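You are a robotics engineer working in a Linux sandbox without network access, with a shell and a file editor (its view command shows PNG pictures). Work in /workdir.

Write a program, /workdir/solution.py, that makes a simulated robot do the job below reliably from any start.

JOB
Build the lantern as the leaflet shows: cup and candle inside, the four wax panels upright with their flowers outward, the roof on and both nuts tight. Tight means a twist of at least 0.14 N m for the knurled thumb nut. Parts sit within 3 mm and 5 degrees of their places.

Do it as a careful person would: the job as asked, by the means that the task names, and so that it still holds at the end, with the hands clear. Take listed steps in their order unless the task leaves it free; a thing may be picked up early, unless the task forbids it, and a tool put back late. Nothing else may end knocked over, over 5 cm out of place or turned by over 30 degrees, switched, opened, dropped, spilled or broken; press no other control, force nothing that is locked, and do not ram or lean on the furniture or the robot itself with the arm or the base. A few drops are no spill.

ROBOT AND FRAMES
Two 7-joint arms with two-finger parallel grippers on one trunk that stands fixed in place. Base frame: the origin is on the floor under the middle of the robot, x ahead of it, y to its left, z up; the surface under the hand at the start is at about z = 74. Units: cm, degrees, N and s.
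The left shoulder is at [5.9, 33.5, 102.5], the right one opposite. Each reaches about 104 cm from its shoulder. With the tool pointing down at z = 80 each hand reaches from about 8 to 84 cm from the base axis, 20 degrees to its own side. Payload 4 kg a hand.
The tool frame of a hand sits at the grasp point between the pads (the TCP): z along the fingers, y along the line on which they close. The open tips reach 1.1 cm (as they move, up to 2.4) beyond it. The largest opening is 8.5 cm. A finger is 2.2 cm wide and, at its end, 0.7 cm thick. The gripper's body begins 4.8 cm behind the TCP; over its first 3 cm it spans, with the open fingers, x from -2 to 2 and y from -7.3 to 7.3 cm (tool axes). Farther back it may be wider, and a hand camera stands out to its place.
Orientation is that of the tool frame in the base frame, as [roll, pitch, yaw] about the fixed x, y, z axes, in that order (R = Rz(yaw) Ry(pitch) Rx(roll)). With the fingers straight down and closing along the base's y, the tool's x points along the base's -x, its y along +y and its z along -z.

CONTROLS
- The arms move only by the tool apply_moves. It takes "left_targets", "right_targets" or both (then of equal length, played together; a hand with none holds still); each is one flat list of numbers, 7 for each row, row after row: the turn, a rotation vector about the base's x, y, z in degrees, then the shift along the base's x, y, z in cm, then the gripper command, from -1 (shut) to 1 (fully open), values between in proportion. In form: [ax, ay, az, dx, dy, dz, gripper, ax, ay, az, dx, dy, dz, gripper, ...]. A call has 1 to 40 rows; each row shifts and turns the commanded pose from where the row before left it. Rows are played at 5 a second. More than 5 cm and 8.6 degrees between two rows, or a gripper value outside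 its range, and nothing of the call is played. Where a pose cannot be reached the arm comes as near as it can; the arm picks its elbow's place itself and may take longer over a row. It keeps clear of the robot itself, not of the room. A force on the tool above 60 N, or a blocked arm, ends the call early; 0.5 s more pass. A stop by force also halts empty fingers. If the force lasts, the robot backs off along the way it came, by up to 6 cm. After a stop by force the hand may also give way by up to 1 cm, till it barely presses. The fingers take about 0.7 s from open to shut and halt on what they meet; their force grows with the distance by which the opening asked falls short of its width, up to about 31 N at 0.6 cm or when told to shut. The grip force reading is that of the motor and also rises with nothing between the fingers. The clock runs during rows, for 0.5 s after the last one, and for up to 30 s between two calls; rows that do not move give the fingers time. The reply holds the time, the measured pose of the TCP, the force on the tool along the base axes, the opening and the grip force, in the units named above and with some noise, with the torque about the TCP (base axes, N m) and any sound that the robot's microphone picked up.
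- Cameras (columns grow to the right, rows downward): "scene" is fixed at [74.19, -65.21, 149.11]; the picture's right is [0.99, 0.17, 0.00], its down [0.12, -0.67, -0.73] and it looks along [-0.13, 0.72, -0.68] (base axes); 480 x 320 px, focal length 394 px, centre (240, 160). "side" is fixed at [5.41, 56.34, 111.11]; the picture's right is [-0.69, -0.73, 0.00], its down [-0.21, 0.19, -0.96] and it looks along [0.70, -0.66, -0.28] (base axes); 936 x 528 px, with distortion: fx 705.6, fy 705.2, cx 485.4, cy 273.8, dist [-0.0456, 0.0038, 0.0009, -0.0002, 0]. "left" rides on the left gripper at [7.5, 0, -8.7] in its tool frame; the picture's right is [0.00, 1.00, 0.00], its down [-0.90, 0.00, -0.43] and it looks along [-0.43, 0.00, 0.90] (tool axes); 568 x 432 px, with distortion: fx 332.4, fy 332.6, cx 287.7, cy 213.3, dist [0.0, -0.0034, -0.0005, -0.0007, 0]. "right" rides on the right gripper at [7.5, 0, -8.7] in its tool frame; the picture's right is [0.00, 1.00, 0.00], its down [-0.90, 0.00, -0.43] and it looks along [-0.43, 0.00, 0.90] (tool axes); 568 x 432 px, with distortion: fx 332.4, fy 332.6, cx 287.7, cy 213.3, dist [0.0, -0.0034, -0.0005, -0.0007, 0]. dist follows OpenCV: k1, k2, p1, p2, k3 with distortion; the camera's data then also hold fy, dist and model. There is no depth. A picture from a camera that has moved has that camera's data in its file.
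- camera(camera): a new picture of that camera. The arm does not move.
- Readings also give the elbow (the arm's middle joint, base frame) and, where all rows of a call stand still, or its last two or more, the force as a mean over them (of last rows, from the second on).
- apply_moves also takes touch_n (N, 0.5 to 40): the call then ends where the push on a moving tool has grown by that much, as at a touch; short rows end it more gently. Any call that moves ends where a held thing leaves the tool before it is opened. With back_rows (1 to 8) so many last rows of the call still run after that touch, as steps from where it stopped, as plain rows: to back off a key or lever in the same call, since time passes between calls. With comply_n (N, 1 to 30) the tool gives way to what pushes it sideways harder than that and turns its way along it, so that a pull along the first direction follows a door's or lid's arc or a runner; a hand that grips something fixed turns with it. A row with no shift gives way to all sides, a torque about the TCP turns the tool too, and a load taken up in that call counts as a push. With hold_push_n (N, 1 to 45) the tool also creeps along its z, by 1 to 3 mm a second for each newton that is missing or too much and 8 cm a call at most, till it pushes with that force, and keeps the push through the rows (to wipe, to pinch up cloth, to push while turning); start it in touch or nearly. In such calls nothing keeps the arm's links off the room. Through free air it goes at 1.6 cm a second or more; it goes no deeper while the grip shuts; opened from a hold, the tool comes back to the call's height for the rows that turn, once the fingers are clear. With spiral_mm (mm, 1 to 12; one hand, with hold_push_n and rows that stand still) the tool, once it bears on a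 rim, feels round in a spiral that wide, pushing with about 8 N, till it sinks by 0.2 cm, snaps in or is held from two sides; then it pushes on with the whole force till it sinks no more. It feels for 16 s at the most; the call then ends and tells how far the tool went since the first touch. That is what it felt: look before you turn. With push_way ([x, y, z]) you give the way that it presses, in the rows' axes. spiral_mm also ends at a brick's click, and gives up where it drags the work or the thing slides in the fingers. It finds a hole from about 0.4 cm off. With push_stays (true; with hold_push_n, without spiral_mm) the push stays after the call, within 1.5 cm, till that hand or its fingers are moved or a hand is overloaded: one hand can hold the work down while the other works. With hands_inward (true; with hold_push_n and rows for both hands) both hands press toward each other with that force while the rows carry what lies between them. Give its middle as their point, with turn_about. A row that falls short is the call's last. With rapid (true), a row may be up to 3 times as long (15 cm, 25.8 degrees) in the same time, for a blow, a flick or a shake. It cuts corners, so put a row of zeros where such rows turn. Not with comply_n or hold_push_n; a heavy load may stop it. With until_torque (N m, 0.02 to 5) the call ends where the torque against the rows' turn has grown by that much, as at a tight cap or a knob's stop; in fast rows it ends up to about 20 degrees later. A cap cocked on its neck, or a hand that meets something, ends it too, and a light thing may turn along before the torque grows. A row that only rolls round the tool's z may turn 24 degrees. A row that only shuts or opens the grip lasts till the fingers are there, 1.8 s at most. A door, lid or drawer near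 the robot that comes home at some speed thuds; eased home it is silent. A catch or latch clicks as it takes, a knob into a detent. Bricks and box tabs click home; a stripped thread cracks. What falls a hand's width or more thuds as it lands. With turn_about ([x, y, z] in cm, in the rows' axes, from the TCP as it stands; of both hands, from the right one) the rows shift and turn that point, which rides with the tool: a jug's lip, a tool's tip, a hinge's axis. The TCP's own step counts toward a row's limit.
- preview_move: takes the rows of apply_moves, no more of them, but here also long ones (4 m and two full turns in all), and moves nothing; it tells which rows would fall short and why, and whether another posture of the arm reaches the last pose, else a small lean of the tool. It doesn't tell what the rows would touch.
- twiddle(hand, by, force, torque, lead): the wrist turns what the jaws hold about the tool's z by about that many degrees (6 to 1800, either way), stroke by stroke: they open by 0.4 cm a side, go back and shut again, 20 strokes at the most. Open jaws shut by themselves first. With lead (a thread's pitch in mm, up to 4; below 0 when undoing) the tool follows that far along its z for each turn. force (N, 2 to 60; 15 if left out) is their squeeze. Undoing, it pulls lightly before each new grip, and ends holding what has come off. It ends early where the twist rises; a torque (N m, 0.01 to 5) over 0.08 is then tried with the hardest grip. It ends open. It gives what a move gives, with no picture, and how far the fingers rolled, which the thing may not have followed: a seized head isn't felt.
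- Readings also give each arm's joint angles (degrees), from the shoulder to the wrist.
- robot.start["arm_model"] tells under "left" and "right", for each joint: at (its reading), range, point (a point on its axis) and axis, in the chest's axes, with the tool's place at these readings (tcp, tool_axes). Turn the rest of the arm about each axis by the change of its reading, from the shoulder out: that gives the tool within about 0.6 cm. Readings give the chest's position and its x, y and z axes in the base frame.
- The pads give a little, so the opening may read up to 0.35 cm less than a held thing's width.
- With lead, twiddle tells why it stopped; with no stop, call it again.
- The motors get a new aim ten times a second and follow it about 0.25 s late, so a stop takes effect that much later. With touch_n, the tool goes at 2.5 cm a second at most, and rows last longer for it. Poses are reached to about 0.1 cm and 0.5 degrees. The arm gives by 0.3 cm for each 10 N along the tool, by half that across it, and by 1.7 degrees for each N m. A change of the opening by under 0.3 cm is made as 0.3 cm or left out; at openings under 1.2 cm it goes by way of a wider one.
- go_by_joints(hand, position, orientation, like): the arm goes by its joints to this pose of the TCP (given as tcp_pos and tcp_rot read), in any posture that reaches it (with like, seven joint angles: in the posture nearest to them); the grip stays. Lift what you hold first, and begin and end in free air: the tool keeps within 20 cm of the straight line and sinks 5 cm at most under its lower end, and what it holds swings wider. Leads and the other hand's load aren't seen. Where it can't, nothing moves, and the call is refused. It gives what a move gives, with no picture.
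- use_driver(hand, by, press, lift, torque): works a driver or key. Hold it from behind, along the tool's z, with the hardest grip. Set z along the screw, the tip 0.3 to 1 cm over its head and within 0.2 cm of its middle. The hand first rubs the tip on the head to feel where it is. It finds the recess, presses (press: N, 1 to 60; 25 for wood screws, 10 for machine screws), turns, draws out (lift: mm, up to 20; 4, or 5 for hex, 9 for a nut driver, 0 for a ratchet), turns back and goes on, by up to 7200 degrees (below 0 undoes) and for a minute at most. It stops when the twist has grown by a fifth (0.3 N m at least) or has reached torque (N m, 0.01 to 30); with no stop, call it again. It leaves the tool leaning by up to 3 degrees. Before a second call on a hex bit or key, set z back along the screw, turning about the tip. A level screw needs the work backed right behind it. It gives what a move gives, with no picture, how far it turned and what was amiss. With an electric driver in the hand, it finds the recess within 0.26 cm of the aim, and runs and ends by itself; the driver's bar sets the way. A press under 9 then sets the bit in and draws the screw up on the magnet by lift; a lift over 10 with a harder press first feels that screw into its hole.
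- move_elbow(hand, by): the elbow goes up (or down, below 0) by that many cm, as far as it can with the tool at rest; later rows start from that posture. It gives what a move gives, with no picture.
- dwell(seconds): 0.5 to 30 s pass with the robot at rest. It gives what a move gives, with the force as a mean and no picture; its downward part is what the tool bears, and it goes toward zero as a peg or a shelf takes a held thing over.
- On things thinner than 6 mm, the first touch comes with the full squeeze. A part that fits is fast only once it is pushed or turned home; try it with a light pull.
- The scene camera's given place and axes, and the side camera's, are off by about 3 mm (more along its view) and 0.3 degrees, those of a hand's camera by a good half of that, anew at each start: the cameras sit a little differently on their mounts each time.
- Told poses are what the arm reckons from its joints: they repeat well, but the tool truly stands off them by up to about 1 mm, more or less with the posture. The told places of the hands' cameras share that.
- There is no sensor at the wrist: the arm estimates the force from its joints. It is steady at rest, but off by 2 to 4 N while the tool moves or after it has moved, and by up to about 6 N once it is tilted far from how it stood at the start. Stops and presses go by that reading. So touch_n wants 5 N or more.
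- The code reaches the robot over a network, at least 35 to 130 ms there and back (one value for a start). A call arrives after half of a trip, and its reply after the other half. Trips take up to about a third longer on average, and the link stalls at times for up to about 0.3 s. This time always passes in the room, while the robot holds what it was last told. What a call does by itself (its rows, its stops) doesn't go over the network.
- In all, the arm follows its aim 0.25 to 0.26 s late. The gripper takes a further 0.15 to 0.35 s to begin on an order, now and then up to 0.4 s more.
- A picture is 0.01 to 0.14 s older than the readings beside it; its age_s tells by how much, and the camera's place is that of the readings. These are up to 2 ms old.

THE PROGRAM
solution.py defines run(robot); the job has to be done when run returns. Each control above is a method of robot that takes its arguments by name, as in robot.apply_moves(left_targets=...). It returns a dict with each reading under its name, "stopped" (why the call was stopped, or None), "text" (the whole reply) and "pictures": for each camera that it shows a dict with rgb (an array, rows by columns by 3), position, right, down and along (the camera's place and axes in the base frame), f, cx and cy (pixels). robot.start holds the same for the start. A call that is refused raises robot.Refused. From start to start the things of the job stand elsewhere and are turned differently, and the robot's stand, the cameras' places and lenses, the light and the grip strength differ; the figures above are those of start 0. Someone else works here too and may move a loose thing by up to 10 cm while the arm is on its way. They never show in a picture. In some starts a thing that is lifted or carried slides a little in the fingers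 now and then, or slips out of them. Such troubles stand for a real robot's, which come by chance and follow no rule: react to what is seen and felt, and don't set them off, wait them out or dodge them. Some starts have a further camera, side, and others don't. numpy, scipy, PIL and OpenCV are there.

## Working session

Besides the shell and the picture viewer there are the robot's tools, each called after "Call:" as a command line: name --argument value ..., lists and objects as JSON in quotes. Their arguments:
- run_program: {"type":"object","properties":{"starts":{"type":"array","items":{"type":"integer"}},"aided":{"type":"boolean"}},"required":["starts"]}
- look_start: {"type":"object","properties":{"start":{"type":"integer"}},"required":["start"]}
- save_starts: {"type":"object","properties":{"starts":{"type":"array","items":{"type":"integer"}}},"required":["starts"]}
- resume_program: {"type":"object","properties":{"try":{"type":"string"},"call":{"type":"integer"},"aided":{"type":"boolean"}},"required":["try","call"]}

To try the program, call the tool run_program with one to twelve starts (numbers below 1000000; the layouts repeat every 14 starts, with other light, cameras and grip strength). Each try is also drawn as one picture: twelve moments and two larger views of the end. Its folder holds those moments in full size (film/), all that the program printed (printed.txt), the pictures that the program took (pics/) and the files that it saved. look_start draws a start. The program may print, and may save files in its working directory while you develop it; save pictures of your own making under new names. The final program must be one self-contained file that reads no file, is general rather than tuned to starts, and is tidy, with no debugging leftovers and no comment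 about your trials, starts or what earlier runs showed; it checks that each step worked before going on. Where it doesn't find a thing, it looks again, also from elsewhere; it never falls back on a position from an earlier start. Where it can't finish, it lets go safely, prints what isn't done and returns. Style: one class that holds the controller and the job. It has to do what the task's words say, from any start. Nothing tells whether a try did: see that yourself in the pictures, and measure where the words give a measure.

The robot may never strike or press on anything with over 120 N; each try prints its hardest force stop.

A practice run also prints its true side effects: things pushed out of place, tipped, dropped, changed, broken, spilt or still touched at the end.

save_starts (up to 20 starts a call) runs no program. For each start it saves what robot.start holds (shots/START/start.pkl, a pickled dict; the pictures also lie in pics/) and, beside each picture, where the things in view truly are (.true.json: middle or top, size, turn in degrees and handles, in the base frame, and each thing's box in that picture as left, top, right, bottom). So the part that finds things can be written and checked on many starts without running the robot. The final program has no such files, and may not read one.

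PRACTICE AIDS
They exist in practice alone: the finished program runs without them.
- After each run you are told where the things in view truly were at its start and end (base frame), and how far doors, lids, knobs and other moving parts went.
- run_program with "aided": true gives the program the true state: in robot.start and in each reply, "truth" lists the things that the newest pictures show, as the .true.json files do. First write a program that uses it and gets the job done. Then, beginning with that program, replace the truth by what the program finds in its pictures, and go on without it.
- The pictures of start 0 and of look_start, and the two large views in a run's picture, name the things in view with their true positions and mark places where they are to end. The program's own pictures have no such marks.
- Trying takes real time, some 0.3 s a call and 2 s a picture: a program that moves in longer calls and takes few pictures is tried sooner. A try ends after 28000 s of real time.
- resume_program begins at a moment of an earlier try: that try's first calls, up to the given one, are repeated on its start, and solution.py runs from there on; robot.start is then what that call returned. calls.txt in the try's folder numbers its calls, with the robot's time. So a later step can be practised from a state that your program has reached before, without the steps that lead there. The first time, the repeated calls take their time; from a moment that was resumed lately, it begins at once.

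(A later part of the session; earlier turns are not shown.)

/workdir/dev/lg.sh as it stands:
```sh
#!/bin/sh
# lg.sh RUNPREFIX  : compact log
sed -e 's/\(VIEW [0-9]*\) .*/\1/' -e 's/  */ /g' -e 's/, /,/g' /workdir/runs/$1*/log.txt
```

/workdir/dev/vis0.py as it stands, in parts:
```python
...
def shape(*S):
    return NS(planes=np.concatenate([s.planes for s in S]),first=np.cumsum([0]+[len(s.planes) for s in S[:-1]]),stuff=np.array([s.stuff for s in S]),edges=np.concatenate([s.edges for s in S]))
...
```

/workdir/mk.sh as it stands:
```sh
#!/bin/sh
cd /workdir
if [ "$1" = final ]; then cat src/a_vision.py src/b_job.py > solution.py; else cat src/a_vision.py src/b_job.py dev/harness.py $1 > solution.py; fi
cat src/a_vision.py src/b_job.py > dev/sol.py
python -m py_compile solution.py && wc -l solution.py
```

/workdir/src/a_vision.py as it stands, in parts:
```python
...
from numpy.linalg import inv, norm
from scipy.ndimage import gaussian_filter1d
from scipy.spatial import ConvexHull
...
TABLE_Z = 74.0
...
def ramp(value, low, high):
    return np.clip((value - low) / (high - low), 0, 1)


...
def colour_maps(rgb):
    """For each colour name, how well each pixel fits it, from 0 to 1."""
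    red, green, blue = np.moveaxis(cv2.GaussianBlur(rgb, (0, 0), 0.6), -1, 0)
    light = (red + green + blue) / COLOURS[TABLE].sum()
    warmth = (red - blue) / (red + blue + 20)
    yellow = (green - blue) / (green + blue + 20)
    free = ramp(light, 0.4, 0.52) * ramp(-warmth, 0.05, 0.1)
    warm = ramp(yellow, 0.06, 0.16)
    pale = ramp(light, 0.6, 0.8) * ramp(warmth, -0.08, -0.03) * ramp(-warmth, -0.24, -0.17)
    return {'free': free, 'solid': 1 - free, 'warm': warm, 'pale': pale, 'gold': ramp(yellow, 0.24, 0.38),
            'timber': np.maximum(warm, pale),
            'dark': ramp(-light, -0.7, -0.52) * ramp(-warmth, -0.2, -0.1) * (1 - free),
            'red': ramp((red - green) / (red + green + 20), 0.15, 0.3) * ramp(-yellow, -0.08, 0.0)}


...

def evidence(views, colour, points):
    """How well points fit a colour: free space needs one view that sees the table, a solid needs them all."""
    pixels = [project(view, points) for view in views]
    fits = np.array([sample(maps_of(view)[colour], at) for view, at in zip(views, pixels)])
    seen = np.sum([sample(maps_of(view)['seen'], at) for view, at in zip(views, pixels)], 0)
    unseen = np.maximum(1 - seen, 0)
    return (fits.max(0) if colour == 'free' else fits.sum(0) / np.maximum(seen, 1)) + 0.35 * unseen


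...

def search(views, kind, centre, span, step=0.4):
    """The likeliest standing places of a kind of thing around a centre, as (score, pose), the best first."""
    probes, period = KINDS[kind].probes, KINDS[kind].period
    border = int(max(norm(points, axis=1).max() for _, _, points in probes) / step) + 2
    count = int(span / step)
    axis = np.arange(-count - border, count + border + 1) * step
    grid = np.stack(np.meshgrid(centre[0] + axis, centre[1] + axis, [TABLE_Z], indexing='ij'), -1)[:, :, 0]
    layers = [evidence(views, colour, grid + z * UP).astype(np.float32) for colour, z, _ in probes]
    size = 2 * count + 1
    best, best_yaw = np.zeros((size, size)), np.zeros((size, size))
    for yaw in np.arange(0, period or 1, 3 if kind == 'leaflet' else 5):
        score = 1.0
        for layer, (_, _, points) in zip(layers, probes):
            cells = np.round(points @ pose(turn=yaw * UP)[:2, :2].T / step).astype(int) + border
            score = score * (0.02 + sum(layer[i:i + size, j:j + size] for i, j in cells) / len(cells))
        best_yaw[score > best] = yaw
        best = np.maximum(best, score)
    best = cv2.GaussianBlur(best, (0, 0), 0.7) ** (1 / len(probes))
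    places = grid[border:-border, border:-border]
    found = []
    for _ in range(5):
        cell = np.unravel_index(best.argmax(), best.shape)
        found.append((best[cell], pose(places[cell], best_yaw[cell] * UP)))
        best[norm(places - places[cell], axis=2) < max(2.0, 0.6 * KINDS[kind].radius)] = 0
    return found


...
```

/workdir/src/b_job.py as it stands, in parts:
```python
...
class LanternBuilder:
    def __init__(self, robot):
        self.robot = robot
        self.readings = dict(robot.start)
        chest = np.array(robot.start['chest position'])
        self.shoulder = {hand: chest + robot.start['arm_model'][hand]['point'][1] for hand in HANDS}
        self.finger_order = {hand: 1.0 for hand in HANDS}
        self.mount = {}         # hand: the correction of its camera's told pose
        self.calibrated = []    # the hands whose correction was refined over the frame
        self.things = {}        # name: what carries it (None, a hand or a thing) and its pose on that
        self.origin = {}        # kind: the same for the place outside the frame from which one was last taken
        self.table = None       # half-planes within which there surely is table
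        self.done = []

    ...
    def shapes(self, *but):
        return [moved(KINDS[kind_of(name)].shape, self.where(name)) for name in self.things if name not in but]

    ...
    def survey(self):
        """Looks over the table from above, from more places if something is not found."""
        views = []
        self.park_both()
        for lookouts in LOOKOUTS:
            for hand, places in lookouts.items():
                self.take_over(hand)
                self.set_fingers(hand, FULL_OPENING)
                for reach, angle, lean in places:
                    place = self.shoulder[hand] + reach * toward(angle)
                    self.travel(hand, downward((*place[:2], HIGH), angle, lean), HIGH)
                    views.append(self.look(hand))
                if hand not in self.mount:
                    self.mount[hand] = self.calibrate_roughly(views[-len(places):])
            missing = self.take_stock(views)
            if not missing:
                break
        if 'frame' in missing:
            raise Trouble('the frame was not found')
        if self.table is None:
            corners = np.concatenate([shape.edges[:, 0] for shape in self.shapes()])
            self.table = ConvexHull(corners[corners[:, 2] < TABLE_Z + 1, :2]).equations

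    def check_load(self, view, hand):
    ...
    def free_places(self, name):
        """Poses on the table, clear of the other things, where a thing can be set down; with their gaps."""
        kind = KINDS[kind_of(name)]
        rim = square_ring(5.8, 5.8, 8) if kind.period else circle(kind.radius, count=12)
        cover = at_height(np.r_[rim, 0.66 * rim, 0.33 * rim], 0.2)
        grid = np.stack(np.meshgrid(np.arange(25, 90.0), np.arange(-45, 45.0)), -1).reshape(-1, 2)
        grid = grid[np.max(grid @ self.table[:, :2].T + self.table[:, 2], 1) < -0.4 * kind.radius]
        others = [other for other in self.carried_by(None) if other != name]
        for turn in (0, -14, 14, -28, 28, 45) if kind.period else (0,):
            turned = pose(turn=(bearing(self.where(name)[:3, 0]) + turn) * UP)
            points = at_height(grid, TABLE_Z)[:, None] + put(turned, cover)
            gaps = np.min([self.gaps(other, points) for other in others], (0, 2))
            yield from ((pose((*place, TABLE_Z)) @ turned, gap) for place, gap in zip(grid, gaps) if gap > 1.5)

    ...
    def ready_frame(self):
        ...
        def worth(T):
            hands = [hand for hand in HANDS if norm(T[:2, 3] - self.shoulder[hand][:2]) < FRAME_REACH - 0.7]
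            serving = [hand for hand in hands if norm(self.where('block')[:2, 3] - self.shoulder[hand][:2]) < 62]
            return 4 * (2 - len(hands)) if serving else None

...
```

View /tmp/a.png

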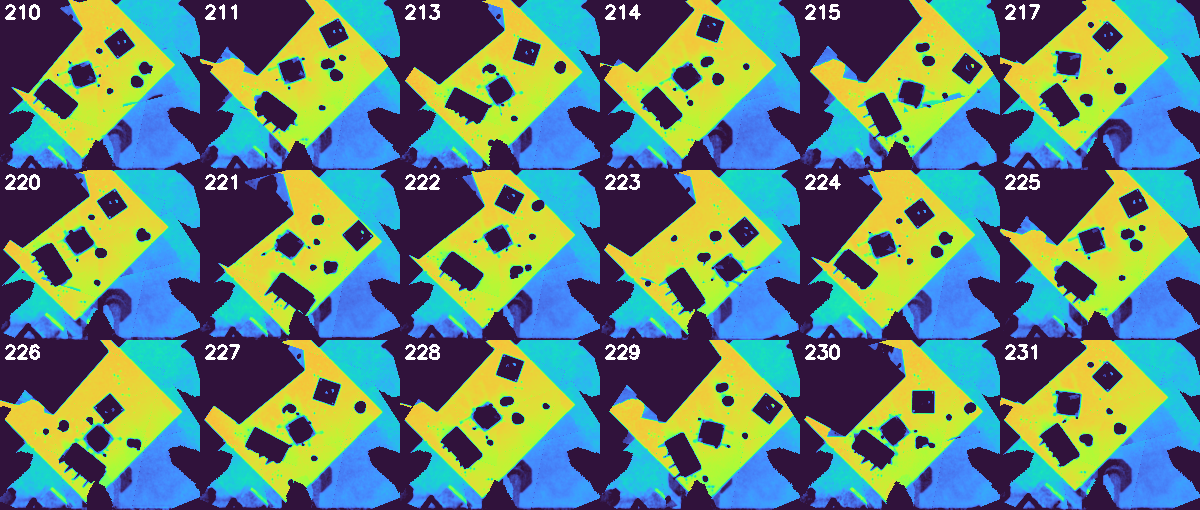

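```bash
cd /workdir && python - <<'E'
p='src/a_vision.py'; s=open(p).read()
def rep(a,b):
    global s
    assert s.count(a)==1,(a,s.count(a)); s=s.replace(a,b)
rep("'timber': np.maximum(warm, pale),","'timber': np.maximum(warm, pale), 'blue': ramp(-warmth, 0.12, 0.165),")
rep('''def search(views''','''def table_outline(views):
    """The lines (x, y, offset) that bound the largest stretch of blue table in the views."""
    grid = floor_grid((66, 0), 46, 0.5)
    blue = cv2.blur(evidence(views, 'blue', grid), (3, 3)) > 0.55
    labels, _ = label(binary_opening(blue, np.ones((5, 5))))
    return ConvexHull(grid[labels == 1 + np.bincount(labels.ravel())[1:].argmax()][:, :2]).equations


def search(views''')
rep('''def evidence(views''','''def floor_grid(centre, span, step):
    """A square grid of points on the table."""
    axis = np.arange(-round(span / step), round(span / step) + 1) * step
    return np.stack(np.meshgrid(centre[0] + axis, centre[1] + axis, [TABLE_Z], indexing='ij'), -1)[:, :, 0]


def evidence(views''')
rep('''    count = int(span / step)
    axis = np.arange(-count - border, count + border + 1) * step
    grid = np.stack(np.meshgrid(centre[0] + axis, centre[1] + axis, [TABLE_Z], indexing='ij'), -1)[:, :, 0]
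''','''    grid = floor_grid(centre, span + border * step, step)
''')
rep("    size = 2 * count + 1\n","    size = len(grid) - 2 * border\n")
rep("from scipy.ndimage import gaussian_filter1d","from scipy.ndimage import binary_opening, gaussian_filter1d, label")
open(p,'w').write(s)
p='src/b_job.py'; s=open(p).read()
rep('''        if self.table is None:
            corners = np.concatenate([shape.edges[:, 0] for shape in self.shapes()])
            self.table = ConvexHull(corners[corners[:, 2] < TABLE_Z + 1, :2]).equations
''','''        self.table = table_outline(views)
''')
rep("        self.table = None       # half-planes within which there surely is table","        self.table = None       # the lines that bound the table")
rep('''        grid = np.stack(np.meshgrid(np.arange(25, 90.0), np.arange(-45, 45.0)), -1).reshape(-1, 2)
        grid = grid[np.max(grid @ self.table[:, :2].T + self.table[:, 2], 1) < -0.4 * kind.radius]
''','''        grid = floor_grid((66, 0), 40, 1.0)[..., :2].reshape(-1, 2)
        grid = grid[np.max(grid @ self.table[:, :2].T + self.table[:, 2], 1) < -max(kind.radius, 6.0)]
''')
rep("return 4 * (2 - len(hands)) if serving else None","return 10 * (2 - len(hands)) if serving else None")
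open(p,'w').write(s)
E
./mk.sh; dev/lg.sh 015_start230 | grep -n -B22 -A50 'seat: the panel 2 does not sit right' | cut -c1-190 | grep -v 'apply . n1 ' | head -64
```

```text
1377 solution.py
297- #152 apply l n17 t249.3 p[57.15,6.46,89.59] r[179.8,-2.7,-142.2] F[-1.1,0.4,-3.5] w0.48 g28.9 J3,7 -36.5,98.6 L<[57.14 6.5 81.24] y-142.1 t0.2>
298- #153 apply l n21 t250.6 p[57.2,6.43,89.46] r[179.8,-3.1,-142.3] F[-0.6,1.1,-1.9] w0.48 g29.2 J3,7 -36.6,99.0 TOUCH L<[57.15 6.44 81.11] y-142.2 t0.2>
299- #154 apply l n5 t252.1 p[57.2,6.42,91.94] r[179.8,-3.1,-141.8] F[0.8,0.2,-2.1] w0.48 g29.0 J3,7 -37.0,99.2 L<[57.15 6.43 83.59] y-141.7 t0.2>
300- #155 apply l n4 t253.5 p[57.09,6.52,93.07] r[-180.0,-3.1,-142.3] F[0.1,0.3,-1.7] w0.48 g29.2 J3,7 -37.2,99.9 L<[57.06 6.5 84.72] y-142.2 t0.2>
301- #156 VIEW 37
302- fit panel sup 0.63 n 86 d [-0.01 -0.01 0. ] r [ 0.01 -0.02 0.04] -> <[57.05 6.5 84.72] y-142.2 t0.2>
303- slide 1.68
304- fit panel sup 0.47 n 78 d [0.24 0.23 0.01] r [ 1.22 -1.62 0.14] -> <[57.28 6.72 83.05] y-142.0 t1.8>
305- fit frame sup 0.89 n 257 d [ 0.01 -0.01 0. ] r [0. 0. 0.08] -> <[59.84 2.99 74. ] y38.2 t0.0>
307- #158 apply l n3 t255.8 p[56.2,5.6,94.24] r[-179.9,3.0,-142.3] F[1.2,0.2,-3.2] w0.48 g29.5 J3,7 -35.2,94.9 L<[57.24 6.44 84.3 ] y-142.0 t7.9>
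310- #161 apply l n5 t258.9 p[56.23,5.68,92.83] r[179.5,3.1,-142.3] F[-1.5,1.3,-1.6] w0.48 g29.6 J3,7 -34.7,94.4 L<[57.22 6.61 82.9 ] y-142.1 t8.0>
311- #162 apply l n19 t263.2 p[57.16,6.47,91.33] r[-180.0,-5.0,-141.9] F[-0.1,0.4,-2.3] w0.48 g29.3 J3,7 -37.4,100.4 L<[57.09 6.47 81.3 ] y-141.6 t0.2>
312- #163 apply l n22 t265.5 p[57.18,6.42,89.32] r[180.0,-5.3,-142.1] F[-1.0,0.3,-1.0] w0.48 g29.2 J3,7 -37.1,100.3 TOUCH L<[57.07 6.39 79.29] y-141.8 t0.4>
313- #164 apply l n9 t267.8 p[57.19,6.41,93.52] r[179.7,-4.9,-142.1] F[1.5,1.3,-2.2] w0.48 g29.5 J3,7 -37.5,101.0 L<[57.1 6.46 83.49] y-141.9 t0.2>
314- #165 apply l n5 t269.4 p[57.18,6.45,94.72] r[179.7,-4.9,-142.0] F[-0.5,2.1,-2.3] w0.48 g29.2 J3,7 -37.6,101.3 L<[57.09 6.5 84.69] y-141.8 t0.2>
315- #166 VIEW 38
316- fit panel sup 0.49 n 76 d [-0.01 0. 0. ] r [-0.02 -0.02 0.16] -> <[57.08 6.51 84.69] y-141.6 t0.1>
317- slide 1.04
318- fit panel sup 0.37 n 92 d [0.11 0.13 0. ] r [ 0.56 -0.7 0.13] -> <[57.19 6.63 83.66] y-141.5 t0.9>
319: ! seat: the panel 2 does not sit right in the fingers
320- ! install: the panel 2 does not sit right in the fingers
321- > put_back left
322- > seat left block <[ 0.08 -2.32 0.6 ] y-179.8 t0.2>
323- #167 apply l n17 t273.5 p[52.07,15.5,94.75] r[179.9,-5.0,-36.8] F[-0.7,1.4,-2.0] w0.48 g29.0 J3,7 -13.5,11.5 L<[52.08 15.42 84.72] y-36.5 t0.1>
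324- #168 VIEW 39
325- fit panel sup 0.48 n 84 d [-0.02 -0.02 0. ] r [0.04 0.01 0.18] -> <[52.06 15.4 84.72] y-36.4 t0.1>
326- slide 1.70
327- fit panel sup 0.45 n 84 d [-0.22 0.12 0. ] r [0.8 1.06 0.11] -> <[51.84 15.52 83.03] y-36.3 t1.3>
328- fit block sup 0.80 n 330 d [-0.12 0.01 -0. ] r [ 0. -0. 0.09] -> <[50.66 13.58 74. ] y143.2 t0.0>
330- #170 apply l n15 t278.1 p[51.97,15.68,88.76] r[179.8,-6.3,-37.2] F[-0.8,0.6,-1.9] w0.48 g29.3 J3,7 -13.0,11.6 L<[51.94 15.52 77.04] y-36.7 t0.0>
333- #173 apply l n15 t283.1 p[52.01,15.67,85.77] r[179.3,-6.4,-37.1] F[-0.2,0.5,-2.5] w0.48 g29.3 J3,7 -12.7,11.7 L<[51.93 15.42 74.05] y-36.6 t0.5>
334- > let_go left panel 2
336- #175 apply l n7 t286.3 p[51.52,16.07,91.43] r[179.3,-6.5,-37.1] F[-0.8,1.6,-2.1] w2.08 g0.1 J3,7 -13.9,12.9 
337- > survey
338- #176 apply l n14 t289.6 p[46.91,33.51,103.94] r[-179.8,0.2,-0.3] F[0.3,0.0,-1.9] w2.08 g0.1 J3,7 -3.1,0.2 
340- #178 apply l n9 t293.4 p[51.9,14.01,105.97] r[-180.0,-12.1,-23.0] F[0.9,1.4,-2.1] w8.52 g0.1 J3,7 -12.7,-3.1 
341- #179 VIEW 40
342- #180 apply l n9 t295.8 p[72.52,11.86,106.01] r[-179.8,-24.9,-18.2] F[-1.0,2.9,-1.1] w8.52 g0.0 J3,7 -8.9,-3.0 
343- #181 VIEW 41
344- #182 apply l n13 t299.0 p[46.91,33.59,104.04] r[179.8,-0.2,0.1] F[-1.6,0.4,-3.3] w8.52 g0.1 J3,7 -3.4,0.1 
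346- #184 apply r n9 t302.6 p[53.98,-14.01,105.97] r[-180.0,-11.9,21.9] F[1.0,-0.4,0.0] w8.52 g0.0 J3,7 -4.9,-1.2 
347- #185 VIEW 42
348- #186 apply r n11 t305.5 p[79.12,-13.82,106.07] r[179.9,-25.0,15.3] F[1.1,1.1,0.6] w8.52 g0.0 J3,7 -1.6,0.4 
349- #187 VIEW 43
350- fit frame sup 0.71 n 572 d [-0.01 0.15 -0. ] r [ 0. -0. -1.86] -> <[59.99 2.95 74. ] y38.1 t0.0>
351- fit block sup 0.66 n 875 d [ 0.02 -0.05 0. ] r [-0. -0. -1.75] -> <[50.82 13.55 74. ] y143.3 t0.0>
352- fit roof sup 0.80 n 389 d [-0.06 -0.17 -0. ] r [ 0. 0. -0.61] -> <[ 74.34 -11.37 74. ] y-0.6 t0.0>
353- fit nut sup 0.85 n 123 d [-0.05 -0.2 -0. ] r [-0. -0. -0.] -> <[ 66.75 -23.8 74. ] y-0.0 t0.0>
354- fit nut sup 0.84 n 157 d [-0.02 0.08 -0. ] r [-0. 0. 0.] -> <[ 52.78 -15.12 74. ] y0.0 t0.0>
355- flowers side -1 0.00 area 0
356- flowers side 1 0.25 area 121
357- flowers side -1 0.00 area 185
358- flowers side 1 0.23 area 333
359- > ready_frame
360- > install ['panel 1','panel 2']
361- > pick left panel 2 <[52.25 15.47 81.61] y-36.7 t0.0>
362- #188 apply r n14 t310.1 p[46.8,-33.44,103.97] r[-180.0,-0.1,-0.3] F[2.8,0.1,-0.5] w8.52 g0.0 J3,7 2.4,1.2 
363- #189 apply l n10 t312.7 p[52.23,15.44,87.19] r[179.9,0.2,-36.8] F[-0.3,-0.1,-0.7] w8.52 g0.0 J3,7 -14.2,7.6 
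365- #191 VIEW 44
366- fit panel sup 0.85 n 82 d [ 0.84 -0.75 -0. ] r [-0.11 0.08 -0.27] -> <[53.09 14.73 74.6 ] y-37.0 t0.1>
367- fit panel sup 0.60 n 55 d [-0.06 -0.19 0.01] r [ 2.52 -1.91 -0.33] -> <[52.19 15.28 74.61] y-37.1 t0.8>
368- fit panel sup 0.80 n 74 d [ 0.59 -0.37 0. ] r [-2.31 1.75 -0.27] -> <[52.85 15.11 74.6 ] y-37.0 t1.1>
369- ! pick: the panel 2 is no longer where it was
```

```bash
cd /workdir && ls && wc -l src/*.py && cat mk.sh && ls runs dev
```

```text
__pycache__
dev
mk.sh
pics
runs
shots
solution.py
src
start0
tools_list.py
  576 src/a_vision.py
  710 src/b_job.py
 1286 total
#!/bin/sh
cd /workdir
if [ "$1" = final ]; then cat src/a_vision.py src/b_job.py > solution.py; else cat src/a_vision.py src/b_job.py dev/harness.py $1 > solution.py; fi
cat src/a_vision.py src/b_job.py > dev/sol.py
python -m py_compile solution.py && wc -l solution.py
dev:
a_v2.py
b_job_old.py
b_v2.py
cam.py
dv.py
exp_base.py
exp_cal.py
exp_nut.py
exp_survey.py
exp_tw.py
geo_frame.py
geo_rest.py
harness.py
layouts.pkl
lg.sh
mounts.pkl
rv.py
sheet.py
sol.py
summ.py
t1.py
t_cal.py
t_cal2.py
t_cam.py
t_close.py
t_col.py
t_fit.py
t_fp.py
t_held.py
t_ov.py
t_pad2.py
t_pads.py
t_post.py
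t_prof.py
t_refind.py
t_round.py
t_round2.py
t_search.py
t_slide.py
t_slide2.py
t_stock.py
t_sz.py
t_table.py
truth.py
vis0.py

runs:
002_start0
003_start5
004_start5
006_start0
006_start1
006_start10
006_start11
006_start2
006_start3
006_start4
006_start5
006_start6
006_start7
006_start8
006_start9
007_start2
008_start2
009_start16
009_start2
009_start3
009_start6
010_start198
010_start199
011_start198
012_start198
013_start198
014_start210
014_start211
014_start213
014_start214
014_start215
014_start217
015_start220
015_start221
015_start222
015_start223
015_start224
015_start225
015_start226
015_start227
015_start228
015_start229
015_start230
015_start231
```

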